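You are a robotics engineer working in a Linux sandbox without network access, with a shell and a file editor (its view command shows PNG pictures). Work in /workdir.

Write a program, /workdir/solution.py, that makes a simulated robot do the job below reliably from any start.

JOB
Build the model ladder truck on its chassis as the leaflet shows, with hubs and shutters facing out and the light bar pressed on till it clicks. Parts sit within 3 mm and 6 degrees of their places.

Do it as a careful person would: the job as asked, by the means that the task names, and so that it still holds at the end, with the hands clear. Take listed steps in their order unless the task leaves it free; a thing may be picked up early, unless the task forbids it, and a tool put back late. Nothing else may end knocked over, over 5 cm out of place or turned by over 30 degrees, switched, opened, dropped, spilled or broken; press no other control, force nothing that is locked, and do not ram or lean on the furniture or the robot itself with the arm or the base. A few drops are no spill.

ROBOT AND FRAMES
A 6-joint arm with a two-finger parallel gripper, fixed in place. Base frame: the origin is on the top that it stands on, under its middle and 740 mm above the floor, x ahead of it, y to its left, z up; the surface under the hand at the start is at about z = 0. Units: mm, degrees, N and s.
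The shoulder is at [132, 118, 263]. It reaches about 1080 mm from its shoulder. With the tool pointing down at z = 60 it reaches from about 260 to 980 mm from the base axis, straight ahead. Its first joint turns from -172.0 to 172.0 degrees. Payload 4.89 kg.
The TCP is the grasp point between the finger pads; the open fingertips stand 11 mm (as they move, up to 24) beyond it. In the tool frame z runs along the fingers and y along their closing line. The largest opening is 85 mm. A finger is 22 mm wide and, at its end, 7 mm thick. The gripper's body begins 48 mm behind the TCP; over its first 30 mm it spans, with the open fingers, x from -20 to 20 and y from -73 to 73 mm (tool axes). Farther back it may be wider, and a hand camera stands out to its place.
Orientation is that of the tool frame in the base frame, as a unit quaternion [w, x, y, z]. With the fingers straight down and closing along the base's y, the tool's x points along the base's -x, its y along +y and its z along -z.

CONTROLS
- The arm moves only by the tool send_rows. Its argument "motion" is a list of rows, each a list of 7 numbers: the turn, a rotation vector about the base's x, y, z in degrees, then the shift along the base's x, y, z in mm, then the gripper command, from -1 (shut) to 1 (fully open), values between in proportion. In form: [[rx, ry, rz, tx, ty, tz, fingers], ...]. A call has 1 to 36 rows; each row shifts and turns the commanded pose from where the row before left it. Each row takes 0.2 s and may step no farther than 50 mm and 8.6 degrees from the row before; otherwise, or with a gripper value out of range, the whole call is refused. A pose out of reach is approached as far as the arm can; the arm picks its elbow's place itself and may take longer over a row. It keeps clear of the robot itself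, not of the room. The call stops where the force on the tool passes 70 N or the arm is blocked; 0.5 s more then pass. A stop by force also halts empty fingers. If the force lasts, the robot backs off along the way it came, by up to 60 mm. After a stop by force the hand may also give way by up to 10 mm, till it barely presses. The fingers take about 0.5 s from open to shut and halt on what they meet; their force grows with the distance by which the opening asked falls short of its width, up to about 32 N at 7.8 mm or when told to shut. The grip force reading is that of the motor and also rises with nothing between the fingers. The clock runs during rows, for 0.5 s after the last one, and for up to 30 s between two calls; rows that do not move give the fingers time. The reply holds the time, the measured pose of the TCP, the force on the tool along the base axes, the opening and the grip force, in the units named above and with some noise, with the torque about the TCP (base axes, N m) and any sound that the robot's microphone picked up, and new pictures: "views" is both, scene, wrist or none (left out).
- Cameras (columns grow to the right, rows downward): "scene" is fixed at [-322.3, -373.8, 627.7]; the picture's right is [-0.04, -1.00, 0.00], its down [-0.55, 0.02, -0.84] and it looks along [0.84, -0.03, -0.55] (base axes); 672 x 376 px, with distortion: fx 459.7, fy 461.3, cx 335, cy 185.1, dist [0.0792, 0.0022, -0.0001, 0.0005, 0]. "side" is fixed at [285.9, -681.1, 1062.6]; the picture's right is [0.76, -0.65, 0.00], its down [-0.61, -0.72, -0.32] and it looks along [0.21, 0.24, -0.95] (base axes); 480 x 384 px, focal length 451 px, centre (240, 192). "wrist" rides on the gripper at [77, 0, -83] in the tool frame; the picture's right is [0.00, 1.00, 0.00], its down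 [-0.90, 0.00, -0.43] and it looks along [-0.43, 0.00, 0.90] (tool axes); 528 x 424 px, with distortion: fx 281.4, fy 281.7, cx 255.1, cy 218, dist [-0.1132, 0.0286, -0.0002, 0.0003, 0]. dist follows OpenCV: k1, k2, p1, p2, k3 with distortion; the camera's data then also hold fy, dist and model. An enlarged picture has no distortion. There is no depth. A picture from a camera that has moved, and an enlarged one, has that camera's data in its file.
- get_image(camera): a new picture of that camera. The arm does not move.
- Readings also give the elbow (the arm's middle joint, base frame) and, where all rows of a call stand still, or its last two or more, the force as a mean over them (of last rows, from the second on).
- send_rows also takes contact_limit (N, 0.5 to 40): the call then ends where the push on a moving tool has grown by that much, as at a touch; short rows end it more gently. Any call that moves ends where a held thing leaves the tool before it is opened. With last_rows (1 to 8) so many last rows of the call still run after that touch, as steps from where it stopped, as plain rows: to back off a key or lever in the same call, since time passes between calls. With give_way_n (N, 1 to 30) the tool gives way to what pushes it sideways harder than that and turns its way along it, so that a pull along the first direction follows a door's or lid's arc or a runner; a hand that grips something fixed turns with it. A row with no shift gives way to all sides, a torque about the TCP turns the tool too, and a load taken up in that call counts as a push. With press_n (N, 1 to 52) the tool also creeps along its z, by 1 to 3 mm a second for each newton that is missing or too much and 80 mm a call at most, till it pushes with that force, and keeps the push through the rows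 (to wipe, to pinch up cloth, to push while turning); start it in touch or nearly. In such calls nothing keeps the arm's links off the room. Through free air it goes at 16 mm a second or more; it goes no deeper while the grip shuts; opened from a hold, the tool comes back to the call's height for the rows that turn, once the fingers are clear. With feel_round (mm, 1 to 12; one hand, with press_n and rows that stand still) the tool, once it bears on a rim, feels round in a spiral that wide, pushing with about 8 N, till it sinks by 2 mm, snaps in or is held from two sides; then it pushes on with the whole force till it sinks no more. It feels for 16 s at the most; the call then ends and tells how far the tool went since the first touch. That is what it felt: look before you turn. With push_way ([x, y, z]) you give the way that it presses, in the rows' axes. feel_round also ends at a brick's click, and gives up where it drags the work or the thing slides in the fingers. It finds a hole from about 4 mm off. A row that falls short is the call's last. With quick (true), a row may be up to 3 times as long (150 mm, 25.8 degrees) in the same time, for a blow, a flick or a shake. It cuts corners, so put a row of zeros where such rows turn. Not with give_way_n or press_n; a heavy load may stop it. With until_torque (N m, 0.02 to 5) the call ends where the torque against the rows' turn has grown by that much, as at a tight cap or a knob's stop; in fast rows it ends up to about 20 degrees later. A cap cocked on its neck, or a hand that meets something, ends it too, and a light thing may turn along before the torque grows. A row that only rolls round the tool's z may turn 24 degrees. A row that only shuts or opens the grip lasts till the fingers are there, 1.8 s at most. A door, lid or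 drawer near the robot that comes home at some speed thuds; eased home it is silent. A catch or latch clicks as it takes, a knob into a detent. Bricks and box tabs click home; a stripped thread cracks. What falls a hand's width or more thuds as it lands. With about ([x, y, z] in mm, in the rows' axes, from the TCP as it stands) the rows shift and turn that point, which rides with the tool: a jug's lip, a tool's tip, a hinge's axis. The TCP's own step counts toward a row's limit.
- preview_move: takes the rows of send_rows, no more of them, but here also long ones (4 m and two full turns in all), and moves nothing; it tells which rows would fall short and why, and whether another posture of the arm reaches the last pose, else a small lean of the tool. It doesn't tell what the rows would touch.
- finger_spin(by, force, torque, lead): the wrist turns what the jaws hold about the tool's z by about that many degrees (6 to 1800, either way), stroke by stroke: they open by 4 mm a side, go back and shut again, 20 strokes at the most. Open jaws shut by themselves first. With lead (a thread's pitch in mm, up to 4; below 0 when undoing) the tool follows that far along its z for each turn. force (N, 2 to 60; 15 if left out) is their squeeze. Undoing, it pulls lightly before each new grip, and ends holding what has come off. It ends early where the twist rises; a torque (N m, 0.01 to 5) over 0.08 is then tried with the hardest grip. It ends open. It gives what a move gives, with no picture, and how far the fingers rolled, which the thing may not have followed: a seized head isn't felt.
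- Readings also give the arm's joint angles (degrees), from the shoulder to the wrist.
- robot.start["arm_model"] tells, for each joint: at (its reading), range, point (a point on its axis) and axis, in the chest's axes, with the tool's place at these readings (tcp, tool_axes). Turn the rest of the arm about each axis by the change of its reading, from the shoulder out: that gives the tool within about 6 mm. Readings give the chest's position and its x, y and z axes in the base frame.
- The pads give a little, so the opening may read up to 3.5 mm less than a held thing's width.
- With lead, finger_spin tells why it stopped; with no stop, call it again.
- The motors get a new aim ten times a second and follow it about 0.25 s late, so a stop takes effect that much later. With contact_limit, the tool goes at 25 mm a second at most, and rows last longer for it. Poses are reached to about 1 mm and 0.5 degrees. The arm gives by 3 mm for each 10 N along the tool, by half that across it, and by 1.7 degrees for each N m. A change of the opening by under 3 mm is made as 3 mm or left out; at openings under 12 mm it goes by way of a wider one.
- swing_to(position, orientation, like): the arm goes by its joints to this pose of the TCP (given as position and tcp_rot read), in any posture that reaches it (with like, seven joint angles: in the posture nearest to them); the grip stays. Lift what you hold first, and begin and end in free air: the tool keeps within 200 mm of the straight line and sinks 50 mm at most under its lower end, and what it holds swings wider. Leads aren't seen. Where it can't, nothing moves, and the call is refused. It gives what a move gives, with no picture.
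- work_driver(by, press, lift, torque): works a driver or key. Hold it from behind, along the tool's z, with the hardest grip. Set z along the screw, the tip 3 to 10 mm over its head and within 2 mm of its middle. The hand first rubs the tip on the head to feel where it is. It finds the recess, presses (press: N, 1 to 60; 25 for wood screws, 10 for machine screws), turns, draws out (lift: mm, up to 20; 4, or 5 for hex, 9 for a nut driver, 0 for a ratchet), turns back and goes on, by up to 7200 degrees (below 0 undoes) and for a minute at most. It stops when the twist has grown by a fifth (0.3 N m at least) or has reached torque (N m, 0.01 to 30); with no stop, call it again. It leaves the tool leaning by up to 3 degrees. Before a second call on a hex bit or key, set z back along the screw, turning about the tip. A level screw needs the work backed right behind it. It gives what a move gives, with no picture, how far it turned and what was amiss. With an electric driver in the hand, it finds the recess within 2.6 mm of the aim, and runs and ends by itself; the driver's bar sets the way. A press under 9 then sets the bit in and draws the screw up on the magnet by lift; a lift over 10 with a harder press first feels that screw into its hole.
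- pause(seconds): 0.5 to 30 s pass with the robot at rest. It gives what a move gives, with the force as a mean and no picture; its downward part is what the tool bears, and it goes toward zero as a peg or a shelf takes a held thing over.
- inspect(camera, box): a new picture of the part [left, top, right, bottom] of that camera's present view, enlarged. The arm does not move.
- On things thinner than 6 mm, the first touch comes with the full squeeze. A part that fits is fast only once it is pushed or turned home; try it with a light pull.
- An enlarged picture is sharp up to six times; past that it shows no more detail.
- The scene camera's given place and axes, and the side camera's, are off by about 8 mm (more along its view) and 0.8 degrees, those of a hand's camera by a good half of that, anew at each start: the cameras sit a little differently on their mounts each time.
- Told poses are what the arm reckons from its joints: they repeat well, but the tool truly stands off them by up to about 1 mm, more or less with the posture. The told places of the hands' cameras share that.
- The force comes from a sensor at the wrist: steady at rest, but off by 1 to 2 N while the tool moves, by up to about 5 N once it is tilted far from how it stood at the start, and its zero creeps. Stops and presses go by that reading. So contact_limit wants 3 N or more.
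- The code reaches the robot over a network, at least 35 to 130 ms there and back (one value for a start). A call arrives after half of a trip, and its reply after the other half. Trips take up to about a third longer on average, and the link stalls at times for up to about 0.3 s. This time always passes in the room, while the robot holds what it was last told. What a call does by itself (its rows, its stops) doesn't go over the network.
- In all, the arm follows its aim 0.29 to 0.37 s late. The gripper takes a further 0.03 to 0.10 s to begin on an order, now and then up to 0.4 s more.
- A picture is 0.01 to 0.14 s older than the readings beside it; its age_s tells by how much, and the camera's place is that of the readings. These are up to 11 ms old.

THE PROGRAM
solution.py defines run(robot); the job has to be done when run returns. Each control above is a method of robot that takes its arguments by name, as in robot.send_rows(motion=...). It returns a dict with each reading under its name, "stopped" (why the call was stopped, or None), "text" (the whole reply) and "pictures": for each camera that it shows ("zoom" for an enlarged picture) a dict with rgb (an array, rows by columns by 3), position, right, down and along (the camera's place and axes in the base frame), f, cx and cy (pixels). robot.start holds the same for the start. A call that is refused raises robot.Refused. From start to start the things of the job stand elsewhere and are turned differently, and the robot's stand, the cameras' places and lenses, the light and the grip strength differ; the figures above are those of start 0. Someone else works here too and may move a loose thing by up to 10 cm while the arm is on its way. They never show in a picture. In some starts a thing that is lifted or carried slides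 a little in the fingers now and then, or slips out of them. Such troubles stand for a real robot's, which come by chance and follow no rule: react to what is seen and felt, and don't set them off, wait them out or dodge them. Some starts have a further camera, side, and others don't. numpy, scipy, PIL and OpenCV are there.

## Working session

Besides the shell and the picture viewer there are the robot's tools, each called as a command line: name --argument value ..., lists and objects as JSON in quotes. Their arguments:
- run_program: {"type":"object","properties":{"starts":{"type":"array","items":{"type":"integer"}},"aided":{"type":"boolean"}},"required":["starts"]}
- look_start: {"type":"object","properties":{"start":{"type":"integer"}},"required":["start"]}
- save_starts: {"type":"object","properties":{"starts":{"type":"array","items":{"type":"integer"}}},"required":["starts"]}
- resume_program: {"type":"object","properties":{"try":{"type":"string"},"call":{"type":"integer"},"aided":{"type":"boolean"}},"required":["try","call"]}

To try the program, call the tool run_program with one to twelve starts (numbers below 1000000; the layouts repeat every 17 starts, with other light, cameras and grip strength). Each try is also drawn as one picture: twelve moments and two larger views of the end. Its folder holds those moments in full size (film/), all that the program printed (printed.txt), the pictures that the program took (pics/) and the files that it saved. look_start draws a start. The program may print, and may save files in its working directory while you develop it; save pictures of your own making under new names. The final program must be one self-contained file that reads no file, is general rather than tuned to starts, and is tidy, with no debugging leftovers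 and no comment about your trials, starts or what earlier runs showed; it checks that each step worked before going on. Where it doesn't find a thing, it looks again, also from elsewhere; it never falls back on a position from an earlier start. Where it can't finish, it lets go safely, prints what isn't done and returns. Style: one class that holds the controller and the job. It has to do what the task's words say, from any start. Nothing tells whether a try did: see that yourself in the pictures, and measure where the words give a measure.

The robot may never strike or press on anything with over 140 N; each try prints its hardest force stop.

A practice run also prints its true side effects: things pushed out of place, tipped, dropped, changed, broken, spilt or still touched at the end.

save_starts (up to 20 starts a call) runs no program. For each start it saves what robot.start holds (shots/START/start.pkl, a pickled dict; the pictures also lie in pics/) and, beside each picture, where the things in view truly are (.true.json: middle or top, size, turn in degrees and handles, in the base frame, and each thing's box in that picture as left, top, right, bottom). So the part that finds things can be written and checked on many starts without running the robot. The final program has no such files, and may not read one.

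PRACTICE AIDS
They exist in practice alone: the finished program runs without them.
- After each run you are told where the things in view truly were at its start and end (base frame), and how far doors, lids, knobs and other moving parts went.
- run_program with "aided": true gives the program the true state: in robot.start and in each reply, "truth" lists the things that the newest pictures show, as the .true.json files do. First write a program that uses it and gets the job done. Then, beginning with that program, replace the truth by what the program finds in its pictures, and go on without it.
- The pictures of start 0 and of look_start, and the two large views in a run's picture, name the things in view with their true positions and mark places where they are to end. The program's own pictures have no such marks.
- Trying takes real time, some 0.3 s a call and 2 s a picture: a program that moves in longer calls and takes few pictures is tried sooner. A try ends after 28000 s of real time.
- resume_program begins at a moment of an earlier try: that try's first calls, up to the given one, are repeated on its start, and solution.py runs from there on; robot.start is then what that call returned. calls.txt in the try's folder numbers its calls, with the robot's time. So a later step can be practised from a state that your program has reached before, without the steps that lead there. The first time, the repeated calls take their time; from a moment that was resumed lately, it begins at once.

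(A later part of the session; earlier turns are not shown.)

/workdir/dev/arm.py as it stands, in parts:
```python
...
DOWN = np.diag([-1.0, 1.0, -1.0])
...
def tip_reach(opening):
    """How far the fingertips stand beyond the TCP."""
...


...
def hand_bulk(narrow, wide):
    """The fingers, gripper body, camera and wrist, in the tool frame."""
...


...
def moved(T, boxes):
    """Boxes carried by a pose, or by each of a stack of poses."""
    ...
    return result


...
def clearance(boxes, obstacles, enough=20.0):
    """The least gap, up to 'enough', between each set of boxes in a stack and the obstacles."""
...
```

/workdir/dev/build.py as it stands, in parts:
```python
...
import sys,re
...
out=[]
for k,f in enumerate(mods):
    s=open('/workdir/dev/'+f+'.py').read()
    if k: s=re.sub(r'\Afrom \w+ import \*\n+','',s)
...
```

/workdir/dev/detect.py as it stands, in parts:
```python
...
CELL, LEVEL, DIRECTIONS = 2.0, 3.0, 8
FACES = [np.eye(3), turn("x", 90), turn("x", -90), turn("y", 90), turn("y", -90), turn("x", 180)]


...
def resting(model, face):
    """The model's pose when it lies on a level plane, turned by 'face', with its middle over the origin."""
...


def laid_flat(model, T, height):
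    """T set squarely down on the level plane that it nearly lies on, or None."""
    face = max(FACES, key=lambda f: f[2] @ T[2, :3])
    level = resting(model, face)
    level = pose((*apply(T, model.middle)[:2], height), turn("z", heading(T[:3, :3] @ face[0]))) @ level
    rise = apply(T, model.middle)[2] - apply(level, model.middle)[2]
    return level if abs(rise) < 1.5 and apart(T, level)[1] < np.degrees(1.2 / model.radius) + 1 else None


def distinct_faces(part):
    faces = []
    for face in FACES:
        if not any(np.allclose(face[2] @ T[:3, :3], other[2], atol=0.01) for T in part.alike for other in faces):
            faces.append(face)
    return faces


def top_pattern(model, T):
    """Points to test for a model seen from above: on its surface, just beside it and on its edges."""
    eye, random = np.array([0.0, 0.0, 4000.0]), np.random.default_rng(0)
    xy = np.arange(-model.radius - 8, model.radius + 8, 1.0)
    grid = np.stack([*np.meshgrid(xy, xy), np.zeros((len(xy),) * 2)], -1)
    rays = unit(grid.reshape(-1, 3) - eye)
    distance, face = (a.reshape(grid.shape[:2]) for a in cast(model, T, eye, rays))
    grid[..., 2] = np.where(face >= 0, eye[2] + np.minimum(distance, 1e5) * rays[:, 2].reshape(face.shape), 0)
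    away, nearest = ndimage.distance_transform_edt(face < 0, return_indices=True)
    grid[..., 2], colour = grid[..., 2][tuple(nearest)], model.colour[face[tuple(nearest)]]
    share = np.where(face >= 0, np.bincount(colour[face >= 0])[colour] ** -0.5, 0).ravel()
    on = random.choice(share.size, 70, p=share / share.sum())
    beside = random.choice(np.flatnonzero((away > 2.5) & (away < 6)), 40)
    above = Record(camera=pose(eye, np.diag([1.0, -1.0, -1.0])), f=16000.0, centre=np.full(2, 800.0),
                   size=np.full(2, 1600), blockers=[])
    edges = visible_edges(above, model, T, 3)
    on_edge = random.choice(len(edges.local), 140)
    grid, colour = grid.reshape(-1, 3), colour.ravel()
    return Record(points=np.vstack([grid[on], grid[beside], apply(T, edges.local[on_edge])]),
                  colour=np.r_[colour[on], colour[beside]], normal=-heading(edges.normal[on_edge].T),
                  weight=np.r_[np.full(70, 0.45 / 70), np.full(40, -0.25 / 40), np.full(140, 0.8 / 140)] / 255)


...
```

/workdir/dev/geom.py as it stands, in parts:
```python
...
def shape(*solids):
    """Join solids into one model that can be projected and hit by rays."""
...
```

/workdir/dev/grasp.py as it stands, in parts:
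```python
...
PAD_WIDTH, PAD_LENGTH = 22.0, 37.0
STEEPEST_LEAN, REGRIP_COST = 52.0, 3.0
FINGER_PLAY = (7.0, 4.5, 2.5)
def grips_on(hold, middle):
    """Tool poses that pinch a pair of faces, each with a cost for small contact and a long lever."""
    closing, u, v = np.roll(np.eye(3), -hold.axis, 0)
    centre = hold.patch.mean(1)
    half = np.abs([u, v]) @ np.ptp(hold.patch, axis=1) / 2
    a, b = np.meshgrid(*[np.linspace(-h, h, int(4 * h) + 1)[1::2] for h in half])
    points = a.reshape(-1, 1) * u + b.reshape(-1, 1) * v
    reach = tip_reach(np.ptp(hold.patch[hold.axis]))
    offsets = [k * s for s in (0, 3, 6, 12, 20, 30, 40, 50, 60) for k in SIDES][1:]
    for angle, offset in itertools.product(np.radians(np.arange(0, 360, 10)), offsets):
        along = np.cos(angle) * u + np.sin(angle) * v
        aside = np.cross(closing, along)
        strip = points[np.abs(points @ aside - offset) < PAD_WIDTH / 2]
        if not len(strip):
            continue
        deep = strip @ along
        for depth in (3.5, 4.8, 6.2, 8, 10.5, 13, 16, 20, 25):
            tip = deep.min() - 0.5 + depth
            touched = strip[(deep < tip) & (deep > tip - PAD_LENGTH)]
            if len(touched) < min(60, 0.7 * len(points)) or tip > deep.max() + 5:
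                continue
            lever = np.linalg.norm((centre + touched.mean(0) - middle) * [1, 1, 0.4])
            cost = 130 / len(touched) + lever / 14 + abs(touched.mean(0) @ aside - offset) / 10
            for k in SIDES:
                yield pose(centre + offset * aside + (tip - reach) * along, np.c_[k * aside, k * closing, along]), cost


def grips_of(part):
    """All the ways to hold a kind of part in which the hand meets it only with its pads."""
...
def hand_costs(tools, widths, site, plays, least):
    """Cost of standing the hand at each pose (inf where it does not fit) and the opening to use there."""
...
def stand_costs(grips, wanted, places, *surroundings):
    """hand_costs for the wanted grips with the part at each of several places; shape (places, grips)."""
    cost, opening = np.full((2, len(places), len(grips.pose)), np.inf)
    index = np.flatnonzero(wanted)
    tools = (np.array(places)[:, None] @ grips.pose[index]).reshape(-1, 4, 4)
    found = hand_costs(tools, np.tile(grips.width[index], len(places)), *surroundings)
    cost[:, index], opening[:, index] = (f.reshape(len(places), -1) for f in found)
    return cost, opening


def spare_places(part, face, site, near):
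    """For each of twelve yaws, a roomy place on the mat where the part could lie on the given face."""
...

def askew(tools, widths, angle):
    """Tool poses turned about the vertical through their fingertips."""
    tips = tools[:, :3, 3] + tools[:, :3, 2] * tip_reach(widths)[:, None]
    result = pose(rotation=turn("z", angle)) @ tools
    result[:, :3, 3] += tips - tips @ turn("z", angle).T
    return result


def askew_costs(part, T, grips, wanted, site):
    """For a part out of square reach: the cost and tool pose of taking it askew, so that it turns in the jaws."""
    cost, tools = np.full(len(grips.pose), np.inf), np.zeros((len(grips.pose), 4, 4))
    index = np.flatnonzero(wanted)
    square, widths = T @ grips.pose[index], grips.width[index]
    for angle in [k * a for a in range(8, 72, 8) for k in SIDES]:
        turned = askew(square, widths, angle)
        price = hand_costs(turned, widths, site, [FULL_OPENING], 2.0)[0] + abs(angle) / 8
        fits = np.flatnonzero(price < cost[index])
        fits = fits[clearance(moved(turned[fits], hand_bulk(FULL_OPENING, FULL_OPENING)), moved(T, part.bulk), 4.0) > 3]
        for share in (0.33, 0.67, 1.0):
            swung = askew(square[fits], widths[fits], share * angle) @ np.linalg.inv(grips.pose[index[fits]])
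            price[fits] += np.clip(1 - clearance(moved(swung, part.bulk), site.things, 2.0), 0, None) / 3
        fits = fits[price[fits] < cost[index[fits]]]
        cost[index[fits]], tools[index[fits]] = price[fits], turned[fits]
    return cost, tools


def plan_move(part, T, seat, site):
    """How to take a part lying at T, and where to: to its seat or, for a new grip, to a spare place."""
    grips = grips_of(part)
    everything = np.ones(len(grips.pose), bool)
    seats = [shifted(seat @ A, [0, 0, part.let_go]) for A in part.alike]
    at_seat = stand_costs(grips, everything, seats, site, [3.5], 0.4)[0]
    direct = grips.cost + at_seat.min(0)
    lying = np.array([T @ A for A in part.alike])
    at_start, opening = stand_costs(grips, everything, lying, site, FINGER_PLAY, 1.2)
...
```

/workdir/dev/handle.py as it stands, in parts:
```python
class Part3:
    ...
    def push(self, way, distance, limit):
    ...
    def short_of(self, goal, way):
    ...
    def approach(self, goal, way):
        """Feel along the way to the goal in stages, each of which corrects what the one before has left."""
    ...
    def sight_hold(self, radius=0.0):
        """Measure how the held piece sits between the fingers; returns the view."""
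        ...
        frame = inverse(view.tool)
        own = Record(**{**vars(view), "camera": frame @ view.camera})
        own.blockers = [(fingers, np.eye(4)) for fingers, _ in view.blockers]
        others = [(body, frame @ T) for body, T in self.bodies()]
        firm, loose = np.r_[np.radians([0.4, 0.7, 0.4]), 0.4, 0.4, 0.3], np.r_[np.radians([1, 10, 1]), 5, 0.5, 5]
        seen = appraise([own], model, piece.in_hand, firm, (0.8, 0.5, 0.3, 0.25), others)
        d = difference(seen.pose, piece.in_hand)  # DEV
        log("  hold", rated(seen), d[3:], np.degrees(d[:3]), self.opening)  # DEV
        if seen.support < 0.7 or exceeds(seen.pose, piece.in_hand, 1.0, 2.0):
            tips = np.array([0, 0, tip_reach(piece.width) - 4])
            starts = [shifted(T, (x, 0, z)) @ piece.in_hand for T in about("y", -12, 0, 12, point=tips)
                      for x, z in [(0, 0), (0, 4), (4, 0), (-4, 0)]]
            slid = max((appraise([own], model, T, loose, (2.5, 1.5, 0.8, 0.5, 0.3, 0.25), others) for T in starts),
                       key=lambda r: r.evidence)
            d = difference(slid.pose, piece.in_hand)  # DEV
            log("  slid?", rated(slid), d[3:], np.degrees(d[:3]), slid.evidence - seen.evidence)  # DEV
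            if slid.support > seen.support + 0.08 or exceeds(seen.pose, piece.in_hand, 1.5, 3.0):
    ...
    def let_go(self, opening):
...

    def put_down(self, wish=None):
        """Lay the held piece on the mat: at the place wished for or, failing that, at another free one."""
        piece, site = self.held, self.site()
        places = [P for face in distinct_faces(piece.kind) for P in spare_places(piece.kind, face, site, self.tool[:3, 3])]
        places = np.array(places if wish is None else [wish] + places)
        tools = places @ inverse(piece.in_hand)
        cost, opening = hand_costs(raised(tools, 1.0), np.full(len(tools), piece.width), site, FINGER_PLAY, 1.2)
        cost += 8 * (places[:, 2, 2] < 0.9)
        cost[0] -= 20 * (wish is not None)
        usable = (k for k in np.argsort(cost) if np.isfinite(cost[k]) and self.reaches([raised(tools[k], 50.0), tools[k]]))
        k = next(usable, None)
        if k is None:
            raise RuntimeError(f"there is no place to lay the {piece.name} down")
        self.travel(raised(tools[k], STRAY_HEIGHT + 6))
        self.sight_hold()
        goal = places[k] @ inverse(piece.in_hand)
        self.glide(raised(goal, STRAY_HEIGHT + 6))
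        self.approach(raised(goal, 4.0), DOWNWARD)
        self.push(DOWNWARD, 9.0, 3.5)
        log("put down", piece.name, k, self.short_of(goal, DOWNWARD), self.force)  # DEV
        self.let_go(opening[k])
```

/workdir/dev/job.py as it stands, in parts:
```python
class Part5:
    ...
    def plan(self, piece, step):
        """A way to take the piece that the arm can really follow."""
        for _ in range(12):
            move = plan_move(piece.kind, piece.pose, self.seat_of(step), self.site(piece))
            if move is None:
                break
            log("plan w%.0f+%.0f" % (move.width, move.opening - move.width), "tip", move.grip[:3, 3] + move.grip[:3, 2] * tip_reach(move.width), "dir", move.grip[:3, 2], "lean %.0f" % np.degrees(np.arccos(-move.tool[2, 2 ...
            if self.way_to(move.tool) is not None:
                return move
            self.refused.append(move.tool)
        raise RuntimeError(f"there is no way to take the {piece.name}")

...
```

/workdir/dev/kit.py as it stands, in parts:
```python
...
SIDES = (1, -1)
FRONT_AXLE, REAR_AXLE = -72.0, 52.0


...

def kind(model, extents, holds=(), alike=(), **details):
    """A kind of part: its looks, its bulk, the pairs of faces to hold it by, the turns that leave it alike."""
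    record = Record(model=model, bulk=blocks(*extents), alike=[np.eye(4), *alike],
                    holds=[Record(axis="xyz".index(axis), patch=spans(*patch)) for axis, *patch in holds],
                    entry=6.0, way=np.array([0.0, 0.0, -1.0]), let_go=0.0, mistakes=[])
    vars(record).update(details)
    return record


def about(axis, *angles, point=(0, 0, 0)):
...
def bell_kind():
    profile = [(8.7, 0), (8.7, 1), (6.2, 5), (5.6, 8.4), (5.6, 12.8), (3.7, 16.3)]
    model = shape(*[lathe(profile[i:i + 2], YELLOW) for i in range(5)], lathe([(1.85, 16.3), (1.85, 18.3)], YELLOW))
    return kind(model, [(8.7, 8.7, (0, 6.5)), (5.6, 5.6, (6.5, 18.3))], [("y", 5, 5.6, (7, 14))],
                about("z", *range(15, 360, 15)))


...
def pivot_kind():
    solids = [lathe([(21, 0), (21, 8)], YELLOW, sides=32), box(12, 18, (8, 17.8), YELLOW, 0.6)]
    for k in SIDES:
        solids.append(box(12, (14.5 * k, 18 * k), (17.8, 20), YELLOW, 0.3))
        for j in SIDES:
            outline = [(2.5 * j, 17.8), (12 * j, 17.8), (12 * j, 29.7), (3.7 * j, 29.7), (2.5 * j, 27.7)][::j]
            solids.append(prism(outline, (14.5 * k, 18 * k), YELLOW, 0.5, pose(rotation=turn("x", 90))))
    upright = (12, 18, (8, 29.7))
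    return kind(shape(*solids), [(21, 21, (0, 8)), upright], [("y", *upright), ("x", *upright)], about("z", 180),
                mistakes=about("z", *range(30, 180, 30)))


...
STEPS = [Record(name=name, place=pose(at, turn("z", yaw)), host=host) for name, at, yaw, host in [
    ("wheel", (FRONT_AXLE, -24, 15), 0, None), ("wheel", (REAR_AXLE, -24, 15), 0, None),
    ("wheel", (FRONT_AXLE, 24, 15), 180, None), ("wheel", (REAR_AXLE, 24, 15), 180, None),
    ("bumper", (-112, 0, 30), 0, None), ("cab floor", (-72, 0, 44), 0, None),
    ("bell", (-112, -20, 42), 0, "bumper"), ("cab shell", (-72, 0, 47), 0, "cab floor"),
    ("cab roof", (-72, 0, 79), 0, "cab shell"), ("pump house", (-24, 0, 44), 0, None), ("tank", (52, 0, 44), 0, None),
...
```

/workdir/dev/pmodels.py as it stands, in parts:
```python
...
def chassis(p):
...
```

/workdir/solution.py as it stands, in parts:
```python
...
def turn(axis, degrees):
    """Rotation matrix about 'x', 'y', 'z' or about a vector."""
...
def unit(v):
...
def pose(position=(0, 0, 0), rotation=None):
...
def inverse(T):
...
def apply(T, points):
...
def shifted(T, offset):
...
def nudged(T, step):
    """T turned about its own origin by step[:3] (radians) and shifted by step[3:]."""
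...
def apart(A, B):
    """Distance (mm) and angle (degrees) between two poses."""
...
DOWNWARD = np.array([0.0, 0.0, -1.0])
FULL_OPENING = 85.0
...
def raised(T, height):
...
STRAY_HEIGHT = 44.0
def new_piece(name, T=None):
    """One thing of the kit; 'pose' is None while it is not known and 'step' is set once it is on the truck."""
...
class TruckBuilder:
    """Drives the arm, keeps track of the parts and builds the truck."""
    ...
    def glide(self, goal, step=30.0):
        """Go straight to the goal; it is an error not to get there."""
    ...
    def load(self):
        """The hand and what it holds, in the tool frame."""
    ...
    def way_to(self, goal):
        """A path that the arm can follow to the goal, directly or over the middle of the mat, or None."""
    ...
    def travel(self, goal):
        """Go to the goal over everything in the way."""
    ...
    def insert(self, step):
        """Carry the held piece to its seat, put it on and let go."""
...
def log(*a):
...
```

```bash
cd /workdir; cut -c1-150 runs/019*/log.txt | sed -n '142,230p' | grep -v 'slid?' | awk '!s[$2 $3 $4 $5 $6 $7 $8]++' | head -62
```

```text
364   truck s0.73 n537 [-0.27  0.05  0.2   0.02 -0.    0.03]
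364   short 0.47 [-0.5 -0.1  0.5] [ 0.6  -0.03 -0.4  -0.05 -0.07  0.03]
370   truck s0.73 n1792 [ 0.39  0.09 -0.18  0.01 -0.04  0.  ]
370 check wheel r0.67 s0.72 c0.94 n277 [ 0.05 -0.34 -0.57  0.43  0.17 -0.08]
370 ===== bumper
377 examine bumper r0.72 s0.80 c0.90 n327 lead 95 [-0.5   0.11 -0.37  1.35  2.19 -0.44]
377   flat [-0.02 -0.03 -0.59 -0.18  0.16  0.  ]
377 plan w58+14 tip [2.5 0.  1.5] dir [ 0.  0. -1.] lean 0 cost 1.86 
381 pick bumper r0.72 s0.79 c0.92 n187 [ 0.19  0.28 -0.1  -0.    0.04  0.08]
386   shut 57.9 of 58.0 at [ 0.06 -0.37  0.06  0.03 -0.15  0.01] [ 0.1 -0.4  0.3]
388   hold r0.57 s0.75 c0.75 n151 [-0.26 -0.14 -0.06] [-0.04  0.39  0.01] 57.9
391   hold r0.65 s0.74 c0.88 n114 [-0.05 -0.08 -0.  ] [-0.09  0.12  0.08] 57.9
391   truck s0.78 n820 [ 0.41 -0.87 -0.39 -0.08 -0.04 -0.03]
396   hold r0.69 s0.79 c0.87 n114 [ 0.   -0.    0.01] [ 0.01 -0.05 -0.03] 57.9
396   truck s0.74 n1488 [-0.06 -0.06  0.12 -0.08 -0.   -0.  ]
398   at gate [ 0.52  0.16 -0.16 -0.13 -0.06  0.2 ] [-0.2 -0.1  0.5]
399   touch, short -0.25 [-0.4  0.   1.1] [ 0.03  0.38  0.24  0.26  0.28 -0.27]
400   pushed, short -0.35 [-0.4  0.3  0.7] [-0.11  0.38  0.35  0.09  0.47 -0.42]
406   truck s0.74 n1164 [-0.14 -0.23 -0.36  0.06  0.01 -0.04]
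406 check bumper r0.70 s0.79 c0.88 n250 [-0.34  0.46  0.07 -0.27  0.35  0.14]
406 ===== cab floor
412 examine cab floor r0.65 s0.70 c0.93 n1116 lead 534 [ 0.13  0.12  0.13  0.29 -0.2  -0.19]
412   flat [ 0.08 -0.06 -0.44 -0.22 -0.3  -0.  ]
412 plan w51+14 tip [0.  0.  4.3] dir [ 0.  0. -1.] lean 0 cost 2.03 
416 pick cab floor r0.73 s0.76 c0.96 n549 [ 0.06  0.04 -0.17  0.02 -0.04  0.01]
421   shut 51.2 of 50.6 at [-0.42 -0.17 -0.31 -0.22 -0.16 -0.02] [-0.6  0.4  0.4]
423   hold r0.56 s0.64 c0.87 n466 [0.1  0.01 0.04] [ 0.09  0.14 -0.09] 51.2
426   hold r0.54 s0.69 c0.78 n456 [-0.14 -0.04 -0.12] [-0.01 -0.15 -0.01] 51.2
426   truck s0.77 n543 [-0.23  0.34  0.27 -0.05 -0.04  0.  ]
431   hold r0.55 s0.69 c0.79 n456 [-0.   -0.01 -0.05] [-0.05 -0.1   0.06] 51.2
431   truck s0.77 n1234 [ 0.1  -0.02  0.13 -0.04 -0.    0.01]
433   at gate [ 0.57  0.46  0.23 -0.26  0.    0.22] [-1.  -0.1 -0.1]
434   touch, short 0.07 [-0.4 -0.5  1.1] [-0.28  0.33 -0.07  0.17 -0.17  0.22]
435   pushed, short 0.07 [-0.2  0.1  0.4] [-0.14  0.05 -0.07  0.17 -0.17  0.22]
441   truck s0.74 n1289 [-0.05 -0.16 -0.15  0.04 -0.02  0.01]
441 check cab floor r0.69 s0.74 c0.93 n1044 [-0.33  0.54 -0.02  0.64  0.15 -0.02]
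441 ===== bell
449 examine bell r0.76 s0.77 c0.99 n368 lead inf [ 0.54 -0.6  -0.34 -1.65  1.01  0.13]
449   flat [-0.01 -0.04  0.03 -0.22  0.05  0.  ]
449 plan w11+14 tip [0.  0.  7.8] dir [ 0.  0. -1.] lean 0 cost 3.13 
453 pick bell r0.77 s0.77 c1.00 n197 [ 0.32  0.15  0.03  0.   -0.02  0.  ]
458   shut 11.2 of 11.2 at [ 0.1  -0.19 -0.06  0.23 -0.03  0.2 ] [-0.7  0.   0.6]
460   hold r0.60 s0.66 c0.91 n85 [0.23 0.01 0.05] [-0.01  0.07  0.  ] 11.2
462    stopped: stopped in row 18: the held thing left the tool; the commanded pose is now the measured one
462 TROUBLE the arm stopped 7 mm short: stopped in row 18: the held thing left the tool; the commanded pose is now the measured one
526 search bell True [0.43 0.31] [-69.07  14.66   0.79]
526 search bell False [0.74 0.43 0.37 0.33 0.31 0.26 0.22 0.01 0.   0.  ] [-70.69  22.48   8.16]
532 examine bell r0.72 s0.75 c0.96 n204 lead inf [ 0.39 -0.27 -0.28  3.35  0.3  -0.15]
532 TROUBLE there is no way to take the bell
539 examine bell r0.74 s0.76 c0.97 n208 lead inf [-0.04  0.03 -0.04  0.28  0.26  0.12]
546 examine bell r0.73 s0.76 c0.96 n210 lead inf [-0.05 -0.46  0.25 -0.31  0.07  0.2 ]
560 examine bell r0.72 s0.76 c0.95 n208 lead inf [ 0.12  0.18 -0.15 -0.44 -0.16 -0.23]
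567 examine bell r0.71 s0.74 c0.96 n203 lead inf [ 0.19  0.41 -0.37  0.7  -0.9  -0.42]
574 examine bell r0.73 s0.76 c0.96 n193 lead inf [-0.08 -0.43  0.43 -0.35  0.04 -0.29]
575 CRASH Traceback (most recent call last):
  File "solution.py", line 1847, in dev_run
    try: b.build()
         ~~~~~~~^^
  File "solution.py", line 1796, in build
  File "solution.py", line 1788, in mount
    raise RuntimeError(f"the {step.name} could not be mounted")
RuntimeError: the bell could not be mounted
```

View /workdir/runs/019_start0/film.png

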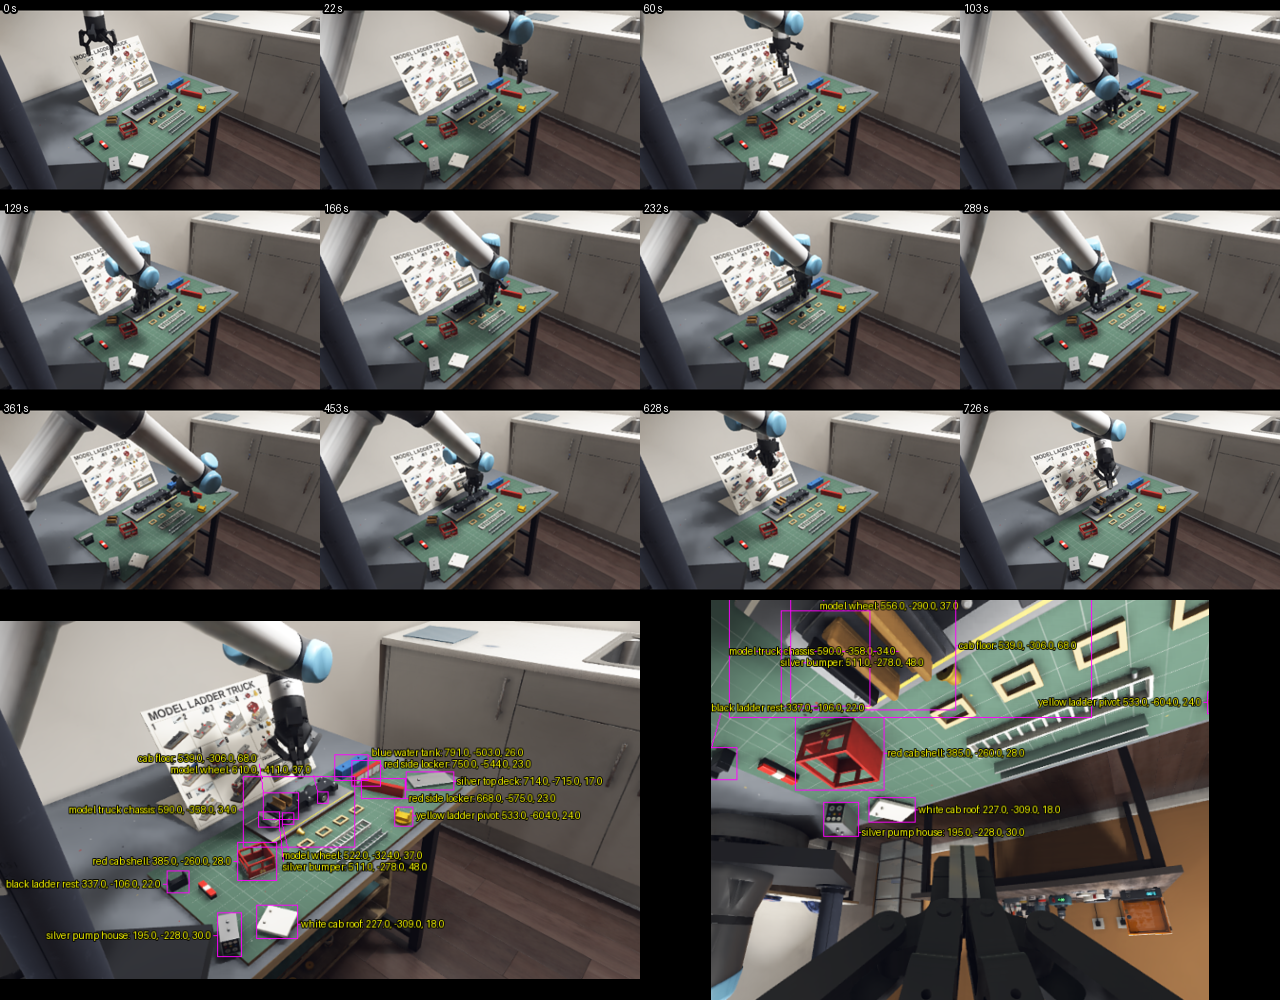

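```bash
cd /workdir; sed -n '144,149p;458,463p' runs/019*/calls.txt | cut -c1-260; grep -n "left the tool" runs/01[4-7]*/log.txt | cut -c1-120; ls runs/019*/fits | grep -i bell | head -5
```

```text
144 163.8 s send_rows
145 165.8 s send_rows
146 166.0 s inspect
147 166.1 s preview_move
148 168.8 s send_rows
149 171.0 s send_rows
458 602.7 s send_rows
459 604.7 s send_rows
460 604.7 s inspect
461 605.1 s preview_move
462 609.5 s send_rows
463 611.6 s send_rows
runs/017_start1/log.txt:131:159    stopped: stopped in row 6: the held thing left the tool; the commanded pose is now th
runs/017_start1/log.txt:455:519    stopped: stopped in row 6: the held thing left the tool; the commanded pose is now th
0449_examine_bell.jpg
0453_pick_bell.jpg
0460_hold_bell.jpg
0532_examine_bell.jpg
0539_examine_bell.jpg
```

```bash
cd /workdir; cat dev/mont.py; python dev/mont.py /tmp/m.png 3 runs/019*/fits/0460_hold_bell.jpg runs/019*/fits/0532_examine_bell.jpg
```

```text
import sys
from PIL import Image
out,cols=sys.argv[1],int(sys.argv[2]); ims=[Image.open(f).convert('RGB') for f in sys.argv[3:]]
w=max(i.size[0] for i in ims); h=max(i.size[1] for i in ims)
rows=(len(ims)+cols-1)//cols
W=Image.new('RGB',(w*cols,h*rows))
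for k,i in enumerate(ims): W.paste(i,((k%cols)*w,(k//cols)*h))
W.save(out)
```

```bash
cd /workdir; python - <<'EOF'
import cv2,numpy as np,glob
ims=[cv2.imread(f) for f in glob.glob('runs/019*/fits/0460_hold_bell.jpg')+glob.glob('runs/019*/fits/0532_examine_bell.jpg')]
ims=[cv2.resize(i,None,fx=300/i.shape[0],fy=300/i.shape[0],interpolation=cv2.INTER_AREA) for i in ims]
cv2.imwrite('/tmp/m.png',np.hstack(ims))
EOF
```

```text
(no output)
```

View /tmp/m.png

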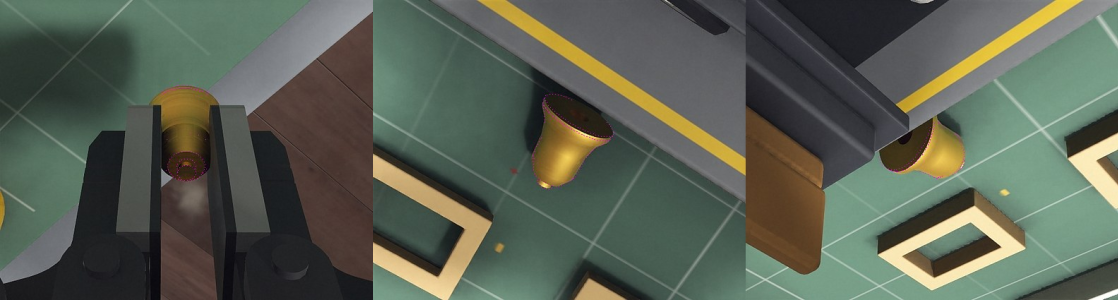

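```bash
cd /workdir; cat > /tmp/sub.py <<'EOF'
def sub(f, a, b, n=1):
    s=open('/workdir/dev/'+f).read(); assert s.count(a)>=1, (f,a); open('/workdir/dev/'+f,'w').write(s.replace(a,b) if n==0 else s.replace(a,b,n))
def cut(f, a, b, new):
    s=open('/workdir/dev/'+f).read(); i=s.index(a); j=len(s) if b is None else s.index(b,i); open('/workdir/dev/'+f,'w').write(s[:i]+new+s[j:])
EOF
cp /tmp/sub.py dev/sub.py; python - <<'EOF'
import sys; sys.path.insert(0,'/workdir/dev')
from sub import *
sub('kit.py','''    return kind(model, [(8.7, 8.7, (0, 6.5)), (5.6, 5.6, (6.5, 18.3))], [("y", 5, 5.6, (7, 14))],
                about("z", *range(15, 360, 15)))''','''    return kind(model, [(6.5, 8.7, (0, 6.5)), (8.7, 5.6, (0, 6.5)), (5.6, 5.6, (6.5, 18.3))],
                [("y", 4, 5.6, (7, 14)), ("y", 2, 8.7, (-1, 2))], about("z", *range(15, 360, 15)))''')
sub('grasp.py','(0, 3, 6, 12, 20, 30, 40, 50, 60)','(0, 3, 6, 9, 13, 20, 30, 40, 50, 60)')
sub('grasp.py','cost = 130 / len(touched) +','cost = 130 / max(len(touched), 20) +')
sub('grasp.py','STEEPEST_LEAN, REGRIP_COST = 52.0, 3.0','STEEPEST_LEAN, REGRIP_COST, AIMLESS_COST = 52.0, 3.0, 45.0')
cut('grasp.py','def plan_move(',None,'''def releases(part, place):
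    """Poses from which a part that is let go settles into a place, each with a cost."""
    corners, middle = apply(place, part.model.corners), apply(place, part.model.middle)
    floor = corners[:, 2].min()
    options = [(place, 0.0), (raised(place, 4.0), 4.0)]
    for axis in (k * a for a in place[:3, :3].T if abs(a[2]) < 0.5 for k in SIDES):
        foot = np.max((corners[corners[:, 2] < floor + 2] - middle) @ np.cross(axis, [0, 0, 1]))
        angle = min(30.0, 0.7 * np.degrees(np.arctan2(foot, middle[2] - floor)))
        if angle > 12:
            tilted = about(axis, angle, point=middle)[0] @ place
            tilted = raised(tilted, floor - apply(tilted, part.model.corners)[:, 2].min())
            options += [(raised(tilted, drop), 4 + drop) for drop in (0.0, 3.0, 6.0)]
    return options


def release_costs(part, grips, wanted, places, values, site):
    """For each wanted grip, the least cost of letting go at one of the valued places, and the pose for it."""
    options = [(T, cost + value) for place, value in zip(places, values) for T, cost in releases(part, place)]
    least, best = np.full(len(wanted), np.inf), np.zeros((len(wanted), 4, 4))
    for T, price in sorted(options, key=lambda option: option[1]):
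        if price < least.min() + 2:
            cost = price + stand_costs(grips, wanted, [T], site, FINGER_PLAY[:1], 2.0)[0][0]
            best[cost < least], least = T, np.minimum(cost, least)
    return least, best


def place_values(part, grips, direct, places, site):
    """The cost of getting a part from each spare place to its seat, by further regrips if need be."""
    size, ups = part.model.high - part.model.low, np.array(places)[:, 2, :3]
    slender = np.array([size[k] / np.delete(size, k).min() for k in np.abs(ups).argmax(1)]) / 8
    at_spare = stand_costs(grips, np.ones(len(direct), bool), places, site, FINGER_PLAY[:1], 2.0)[0]
    onward = direct
    for _ in range(3):
        values = slender + np.min(at_spare + onward, axis=1)
        onward = np.minimum(onward, 0.5 * grips.cost + REGRIP_COST + np.min(at_spare + values[:, None], axis=0))
    return np.minimum(values, AIMLESS_COST + 10 * (1 - ups[:, 2]) + slender)


def plan_move(part, T, seat, site):
    """How to take a part lying at T, and where to: to its seat or, for a new grip, to a spare place."""
    grips = grips_of(part)
    everything = np.ones(len(grips.pose), bool)
    seats = [raised(seat @ A, part.let_go) for A in part.alike]
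    direct = grips.cost + stand_costs(grips, everything, seats, site, [3.5], 0.4)[0].min(0)
    lying = np.array([T @ A for A in part.alike])
    at_start, opening = stand_costs(grips, everything, lying, site, FINGER_PLAY, 1.2)
    start = at_start.argmin(0), np.arange(len(direct))
    square = Record(cost=at_start[start], tool=lying[start[0]] @ grips.pose, opening=opening[start])

    def best_of(taking, onward, spare=None):
        k = np.argmin(taking.cost + onward)
        return Record(tool=taking.tool[k], grip=grips.pose[k], width=grips.width[k], opening=taking.opening[k],
                      spare=None if spare is None else spare[k], cost=taking.cost[k] + onward[k])

    move = best_of(square, direct)
    for faces, good_enough in ((FACES[:1], direct.min() + REGRIP_COST + 2), (distinct_faces(part), 30.0)):
        places = [] if move.cost < good_enough else [P for f in faces for P in spare_places(part, f, site, T[:3, 3])]
        if not places:
            continue
        values = place_values(part, grips, direct, places, site)
        for turned in (False, True):
            if not turned or move.cost > AIMLESS_COST:
                taking = askew_takings(part, T, grips, site) if turned else square
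                cost, spare = release_costs(part, grips, np.isfinite(taking.cost), places, values, site)
                move = min(move, best_of(taking, 0.5 * grips.cost + REGRIP_COST + cost, spare), key=lambda m: m.cost)
    return move if np.isfinite(move.cost) else None
''')
sub('grasp.py','def askew_costs(part, T, grips, wanted, site):','def askew_takings(part, T, grips, site):')
sub('grasp.py','''    index = np.flatnonzero(wanted)
    square, widths''','''    index = np.flatnonzero(np.abs(grips.pose[:, :3, 1] @ T[2, :3]) < 0.35)
    square, widths''')
sub('grasp.py','''    return cost, tools
''','''    return Record(cost=cost, tool=tools, opening=np.full(len(cost), FULL_OPENING))
''')
cut('handle.py','    def put_down(',None,'''    def put_down(self, wish=None):
        """Lay the held piece on the mat: as wished or, failing that, at another free place."""
        piece, site = self.held, self.site()
        options = [] if wish is None else [(wish, -30.0)]
        for face in distinct_faces(piece.kind):
            for place in spare_places(piece.kind, face, site, self.tool[:3, 3]):
                options += [(T, cost + 8 * (1 - face[2, 2])) for T, cost in releases(piece.kind, place)]
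        places, price = (np.array(column) for column in zip(*options or [(np.eye(4), np.inf)]))
        tools = places @ inverse(piece.in_hand)
        cost, opening = hand_costs(raised(tools, 1.5), np.full(len(tools), piece.width), site, FINGER_PLAY, 1.2)
        usable = np.argsort(cost + price)[:min(20, np.isfinite(cost + price).sum())]
        k = next((k for k in usable if self.way_to(tools[k]) is not None), None)
        if k is None:
            raise RuntimeError(f"there is no place to lay the {piece.name} down")
        self.travel(raised(tools[k], STRAY_HEIGHT + 6))
        self.sight_hold()
        goal = places[k] @ inverse(piece.in_hand)
        self.glide(raised(goal, STRAY_HEIGHT + 6))
        self.approach(raised(goal, 4.0), DOWNWARD)
        self.push(DOWNWARD, 9.0, 3.5)
        log("put down", piece.name, k, self.short_of(goal, DOWNWARD), self.force)  # DEV
        self.let_go(opening[k])
        piece.pose = settled(piece.kind.model, piece.pose, self.mat[2, 3])
''')
cut('detect.py','def laid_flat(','def distinct_faces','''def settled(model, T, height):
    """T set squarely down on a level plane, on the face that is most nearly down."""
    face = max(FACES, key=lambda f: f[2] @ T[2, :3])
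    axis = np.cross(T[:3, :3] @ face[2], [0, 0, 1])
    level = nudged(T, np.r_[unit(axis) * np.arcsin(np.linalg.norm(axis)), 0, 0, 0])
    level = shifted(level, apply(T, model.middle) - apply(level, model.middle))
    return raised(level, height - apply(level, model.corners)[:, 2].min())


def laid_flat(model, T, height):
    """T set squarely down on the level plane that it nearly lies on, or None."""
    level = settled(model, T, height)
    rise = apply(T, model.middle)[2] - apply(level, model.middle)[2]
    return level if abs(rise) < 1.5 and apart(T, level)[1] < np.degrees(1.2 / model.radius) + 1 else None


''')
sub('job.py','"spare" * (move.spare is not None))','"" if move.spare is None else move.spare[2, :4])')
sub('handle.py','if seen.support < 0.7 or exceeds','if (seen.count > 60 and seen.support < 0.56) or exceeds')
EOF
cat > dev/t_bell.py <<'EOF'
import sys,pickle,time; sys.path.insert(0,'/workdir')
from solution import *
st=pickle.load(open('/workdir/runs/019_start0/ck/441.pkl','rb'))
b=TruckBuilder.__new__(TruckBuilder); ps=st.pop('pieces'); vars(b).update(st); b.held=None; b.pieces=[new_piece(n,T) for n,T,_ in ps]; b.chassis=b.pieces[0]
for p,(_,_,k) in zip(b.pieces,ps): p.step=None if k is None else Record(place=np.eye(4)) if k<0 else STEPS[k]
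for name,at,R in [('bell',(-70.7,20),turn('z',0)@turn('x',105)),('bell',(-200,-60),turn('z',100)@turn('x',105)),('bell',(-200,-60),turn('x',90)@turn('x',15)),('deck',(200,-80),turn('x',180)),('cab roof',(200,-80),turn('x',180)),('lower ladder',(-19,-76),turn('x',180)),('lower ladder',(-19,-76),turn('x',90)),('locker',(200,-80),turn('x',90)),('light bar',(200,-80),turn('y',90)),('pump house',(200,-80),turn('y',90)),('tank',(200,-80),turn('x',90)),('pivot',(200,-80),turn('x',180)),('ladder rest',(200,-80),turn('y',90)),('cab shell',(200,-80),turn('x',180))]:
    p=next(q for q in b.pieces if q.name==name); step=next(s for s in STEPS if s.name==name); m=p.kind.model
    T=b.mat@pose((*at,0))@resting(m,R); out=[]; t=time.time()
    for hop in range(5):
        mv=plan_move(p.kind,T,b.chassis.pose@step.place,b.site(p))
        if mv is None: out.append('NONE'); break
        out.append('w%.0f l%.0f c%.0f'%(mv.width,np.degrees(np.arccos(-mv.tool[2,2].clip(-1,1))),mv.cost)+('' if mv.spare is None else ' ->%s'%mv.spare[2,:3].round(1)))
        if mv.spare is None: break
        T=settled(m,mv.spare,b.mat[2,3])
    print(name,len(grips_of(p.kind).cost),' | '.join(out),'%.0fs'%(time.time()-t),flush=True)
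EOF
python dev/build.py; python dev/t_bell.py
```

```text
bell 2024 NONE 2s
bell 2024 w17 l28 c79 ->[ 0.  0. -1.] | w17 l0 c72 ->[ 0.  0. -1.] | w17 l0 c72 ->[ 0.  0. -1.] | w17 l0 c72 ->[ 0.  0. -1.] | w17 l0 c72 ->[ 0.  0. -1.] 18s
bell 2024 w17 l25 c24 ->[-0.5  0.   0.9] | w11 l0 c4 3s
deck 4884 w58 l40 c24 ->[-1.  0.  0.] | w58 l50 c10 5s
cab roof 6348 w58 l40 c24 ->[-1.  0.  0.] | w58 l50 c10 7s
lower ladder 11202 w27 l40 c25 ->[1. 0. 0.] | w27 l50 c10 9s
lower ladder 11202 w9 l40 c24 ->[1. 0. 0.] | w27 l50 c10 10s
locker 12006 w28 l40 c24 ->[-1.  0.  0.] | w13 l50 c10 10s
light bar 6544 w48 l20 c17 ->[-0.5  0.   0.9] | w13 l0 c1 2s
pump house 10502 w58 l20 c14 ->[-0.4  0.   0.9] | w58 l0 c1 3s
tank 12396 w28 l40 c23 ->[-1.  0.  0.] | w30 l50 c10 9s
pivot 3494 NONE 3s
ladder rest 8028 w36 l0 c15 ->[-1.  0.  0.] | w36 l40 c11 6s
cab shell 11268 w58 l40 c23 ->[-1.  0.  0.] | w58 l50 c10 13s
```

```bash
cd /workdir; python - <<'EOF'
import sys; sys.path.insert(0,'/workdir/dev')
from sub import *
sub('kit.py','''[("y", 4, 5.6, (7, 14)), ("y", 2, 8.7, (-1, 2))], about("z", *range(15, 360, 15)))''',
 '''[("y", 2.5, 5.6, (8, 13)), ("y", 2, 8.7, (-1, 2))], about("z", *range(15, 360, 15)),
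                faces=[np.eye(3), turn("y", 104), turn("y", -104)])''')
sub('kit.py','''    return kind(shape(*solids), [(21, 21, (0, 8)), upright], [("y", *upright), ("x", *upright)], about("z", 180),
                mistakes=about("z", *range(30, 180, 30)))''','''    holds = [("y", *upright), ("x", *upright), ("y", 3, 21, (0, 8)), ("x", 21, 3, (0, 8))]
    faces = [np.eye(3), turn("x", 180), turn("x", 98), turn("y", 110)]
    return kind(shape(*solids), [(21, 21, (0, 8)), upright], holds, about("z", 180), faces=faces,
                mistakes=about("z", *range(30, 180, 30)))''')
sub('kit.py','''    vars(record).update(details)
''','''    record.faces = distinct(FACES, record.alike)
    vars(record).update(details)
''')
sub('kit.py','''def kind(model''','''def distinct(rotations, alike):
    """Those of the rotations that lay a part on different sides."""
    kept = []
    for R in rotations:
        if not any(R[2] @ T[:3, :3] @ other[2] > 0.99 for T in alike for other in kept):
            kept.append(R)
    return kept


def kind(model''')
sub('kit.py','FRONT_AXLE, REAR_AXLE = -72.0, 52.0','''FRONT_AXLE, REAR_AXLE = -72.0, 52.0
FACES = [np.eye(3), turn("x", 90), turn("x", -90), turn("y", 90), turn("y", -90), turn("x", 180)]''')
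sub('detect.py','''FACES = [np.eye(3), turn("x", 90), turn("x", -90), turn("y", 90), turn("y", -90), turn("x", 180)]
''','')
cut('detect.py','def distinct_faces','def top_pattern','')
sub('search.py','distinct_faces(part)','part.faces')
sub('handle.py','distinct_faces(piece.kind)','piece.kind.faces')
sub('detect.py','''def settled(model, T, height):
    """T set squarely down on a level plane, on the face that is most nearly down."""
    face = max(FACES, key=lambda f: f[2] @ T[2, :3])
    axis = np.cross(T[:3, :3] @ face[2], [0, 0, 1])
''','''def settled(model, T, height):
    """T set squarely down on a level plane, on the face that is most nearly down."""
    face = max(FACES, key=lambda f: f[2] @ T[2, :3])
    axis = np.cross(T[:3, :3] @ face[2], [0, 0, 1])
''')
cut('grasp.py','def askew(',None,'''def releases(part, place):
    """Poses from which a part that is let go settles into a place, each with a cost."""
    corners, middle = apply(place, part.model.corners), apply(place, part.model.middle)
    floor = corners[:, 2].min()
    options = [(place, 0.0), (raised(place, 4.0), 4.0)]
    for axis in (k * a for a in place[:3, :3].T if abs(a[2]) < 0.1 for k in SIDES):
        foot = np.max((corners[corners[:, 2] < floor + 2] - middle) @ np.cross(axis, [0, 0, 1]))
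        tipping = np.degrees(np.arctan2(foot, middle[2] - floor))
        for angle in (a for a in (15, 30, 45, 60) if a < tipping - 9):
            tilted = about(axis, angle, point=middle)[0] @ place
            tilted = raised(tilted, floor - apply(tilted, part.model.corners)[:, 2].min())
            options += [(raised(tilted, drop), 3 + angle / 15 + drop) for drop in (0.0, 3.0, 6.0)]
    return options


def release_costs(part, grips, spent, places, values, site, slack):
    """For each grip, what was spent on it plus the cost of letting go at a valued place, and the pose for that."""
    options = [(T, cost + value) for place, value in zip(places, values) for T, cost in releases(part, place)]
    least, best = np.full(len(spent), np.inf), np.zeros((len(spent), 4, 4))
    for T, price in sorted(options, key=lambda option: option[1]):
        wanted = spent + price < np.minimum(least, least.min() + slack)
        if wanted.any():
            cost = spent + price + stand_costs(grips, wanted, [T], site, FINGER_PLAY[:1], 2.0)[0][0]
            best[cost < least], least = T, np.minimum(cost, least)
    return least, best


def place_values(part, grips, direct, places, site):
    """The cost of getting a part from each spare place to its seat, by further regrips if need be."""
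    size, ups = part.model.high - part.model.low, np.array(places)[:, 2, :3]
    slender = np.array([size[k] / np.delete(size, k).min() for k in np.abs(ups).argmax(1)]) / 4
    at_spare = stand_costs(grips, np.ones(len(direct), bool), places, site, FINGER_PLAY[:1], 2.0)[0]
    regrip, onward = 0.5 * grips.cost + REGRIP_COST, direct
    for hop in range(3):
        values = slender + np.min(at_spare + onward, axis=1)
        onward = np.minimum(onward, regrip + np.min(at_spare + values[:, None], axis=0))
        if hop == 0 and ups[:, 2].min() < 0.9:
            k = values.argmin()
            onward = np.minimum(onward, release_costs(part, grips, regrip, [places[k]], [values[k]], site, np.inf)[0])
    return values


def plan_move(part, T, seat, site):
    """How to take a part lying at T, and where to: to its seat or, for a new grip, to a spare place."""
    grips = grips_of(part)
    everything = np.ones(len(grips.pose), bool)
    seats = [raised(seat @ A, part.let_go) for A in part.alike]
    direct = grips.cost + stand_costs(grips, everything, seats, site, [3.5], 0.4)[0].min(0)
    lying = np.array([T @ A for A in part.alike])
    at_start, opening = stand_costs(grips, everything, lying, site, FINGER_PLAY, 1.2)
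    taking, turns = at_start.min(0), at_start.argmin(0)
    k = np.argmin(taking + direct)
    cost, spare = taking[k] + direct[k], None
    for faces, good_enough in ((FACES[:1], direct.min() + REGRIP_COST + 4), (part.faces, 25.0)):
        if cost > good_enough and np.isfinite(taking.min()):
            places = [P for face in faces for P in spare_places(part, face, site, T[:3, 3])]
            values = place_values(part, grips, direct, places, site) if places else []
            total, poses = release_costs(part, grips, taking + 0.5 * grips.cost + REGRIP_COST, places, values, site, -2)
            if total.min() < cost:
                k, cost, spare = total.argmin(), total.min(), poses[total.argmin()]
    if not np.isfinite(cost):
        return None
    return Record(tool=lying[turns[k]] @ grips.pose[k], grip=grips.pose[k], width=grips.width[k],
                  opening=opening[turns[k], k], spare=spare, square=True, cost=cost)


def squaring_turn(points, closing):
    """The angle by which points turn about the vertical when jaws squeeze them, and their width then."""
    def width(angle):
        return np.ptp(points @ (turn("z", -angle) @ closing))
    angle = 0.0
    for step in (2.0, -2.0):
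        while width(angle + step) < width(angle) - 0.08:
            angle += step
    return angle, width(angle)


def plan_snatch(part, T, site):
    """A rough grip, with the jaws level, on a part that offers no square one; it may turn as they shut."""
    model = part.model
    lengths = np.linalg.norm(model.end - model.start, axis=1)
    points = np.vstack([np.linspace(a, b, 2 + int(n / 2)) for a, b, n in zip(model.start, model.end, lengths)])
    points, middle, options = apply(T, points), apply(T, model.middle), []
    for yaw, lean in itertools.product(range(0, 360, 10), (0, 15, -15, 30, -30, 40, -40, 50, -50)):
        R = turn("z", yaw) @ turn("y", lean) @ DOWN
        local = (points - middle) @ R
        for offset in [k * s for s in (0, 5, 10, 20, 35, 50) for k in SIDES][1:]:
            strip = local[np.abs(local[:, 0] - offset) < PAD_WIDTH / 2 - 1]
            for depth in (4, 6, 9, 13, 18, 25) if len(strip) > 20 else ():
                tip = strip[:, 2].min() + depth
                touched = strip[strip[:, 2] < tip - 1.5]
                low, high = touched[:, 1].min(), touched[:, 1].max()
                if 0.9 * np.ptp(strip[:, 1]) < high - low < FULL_OPENING - 5 and tip < strip[:, 2].max() + 4:
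                    place = middle + R @ [offset, (low + high) / 2, tip - tip_reach(high - low)]
                    options.append((pose(place, R), np.ceil((high - low) / 2) * 2, 14 / depth + abs(offset) / 10))
    if not options:
        return None
    tools, widths, price = (np.array(column) for column in zip(*options))
    cost, opening = hand_costs(tools, widths, site, FINGER_PLAY, 0.6)
    cost += price + (widths - widths.min()) / 10
    for k in np.argsort(cost)[:np.isfinite(cost).sum()]:
        tool = tools[k]
        if clearance(moved(tool, hand_bulk(opening[k], opening[k])), moved(T, part.bulk), 1.0) > 0:
            between_pads = points[np.abs((points - tool[:3, 3]) @ tool[:3, 0]) < PAD_WIDTH / 2]
            angle, _ = squaring_turn(between_pads, tool[:3, 1])
            turned = about("z", angle, point=between_pads.mean(0))[0] @ T
            return Record(tool=tool, grip=inverse(turned) @ tool, width=widths[k], opening=opening[k], spare=None,
                          square=False, cost=cost[k])
    return None
''')
sub('grasp.py','''    """The angle by which points turn about the vertical when jaws squeeze them, and their width then."""''','''    """The angle by which points turn about the vertical when jaws squeeze them."""''')
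sub('grasp.py','    return angle, width(angle)','    return angle')
sub('grasp.py','angle, _ = squaring_turn','angle = squaring_turn')
sub('grasp.py','STEEPEST_LEAN, REGRIP_COST, AIMLESS_COST = 52.0, 3.0, 45.0','STEEPEST_LEAN, REGRIP_COST = 52.0, 3.0')
sub('t_bell.py',"if mv is None: out.append('NONE'); break","""if mv is None:
            mv=plan_snatch(p.kind,T,b.site(p)); out.append('NONE' if mv is None else 'snatch w%.0f+%.0f l%.0f c%.1f'%(mv.width,mv.opening-mv.width,np.degrees(np.arccos(-mv.tool[2,2].clip(-1,1))),mv.cost)); break""")
sub('t_bell.py',"T=settled(m,mv.spare,b.mat[2,3])","T=settled(m,mv.spare,b.mat[2,3]) if name!='bell' or mv.spare[2,2]>0.5 else mv.spare")
sub('t_bell.py',"('bell',(-70.7,20),turn('z',0)@turn('x',105)),","('bell',(-70.7,16),turn('z',0)@turn('x',105)),('bell',(-70.7,16),turn('z',60)@turn('x',105)),('deck',(400,-150),turn('z',10)),")
EOF
python dev/build.py; python dev/t_bell.py
```

```text
bell 2070 w11 l5 c35 ->[ 1.   0.  -0.2] | w17 l24 c28 ->[-0.5  0.   0.9] | w11 l0 c6 6s
bell 2070 snatch w22+14 l0 c4.4 2s
deck 4884 w58 l30 c6 0s
bell 2070 w17 l5 c35 ->[-1.   0.  -0.2] | w17 l24 c28 ->[-0.5  0.   0.9] | w11 l0 c6 6s
bell 2070 w17 l25 c28 ->[-0.5  0.   0.9] | w11 l0 c6 4s
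deck 4884 w58 l40 c25 ->[-1.  0.  0.] | w58 l50 c10 4s
cab roof 6348 w58 l40 c24 ->[-1.  0.  0.] | w58 l50 c10 6s
lower ladder 11202 w27 l40 c27 ->[1. 0. 0.] | w27 l50 c10 8s
lower ladder 11202 w9 l0 c14 ->[-0.   0.9  0.5] | w9 l0 c14 ->[-0.   0.9  0.5] | w9 l0 c14 ->[-0.   0.9  0.5] | w9 l0 c14 ->[-0.   0.9  0.5] | w9 l0 c14 ->[-0.   0.9  0.5] 4s
locker 12006 w28 l50 c24 ->[-0.9  0.   0.5] | w13 l40 c13 3s
light bar 6544 w48 l0 c16 ->[-1.  0.  0.] | w48 l40 c11 4s
pump house 10502 w58 l0 c14 ->[-1.  0.  0.] | w58 l50 c10 9s
tank 12396 w28 l50 c23 ->[0.9 0.  0.5] | w30 l50 c10 4s
pivot 7070 w42 l40 c26 ->[-0.9  0.  -0.3] | w36 l20 c13 ->[-0.7  0.   0.7] | w36 l0 c1 7s
ladder rest 8028 w36 l0 c15 ->[-1.  0.  0.] | w36 l40 c11 6s
cab shell 11268 w58 l40 c23 ->[-1.  0.  0.] | w58 l50 c10 11s
```

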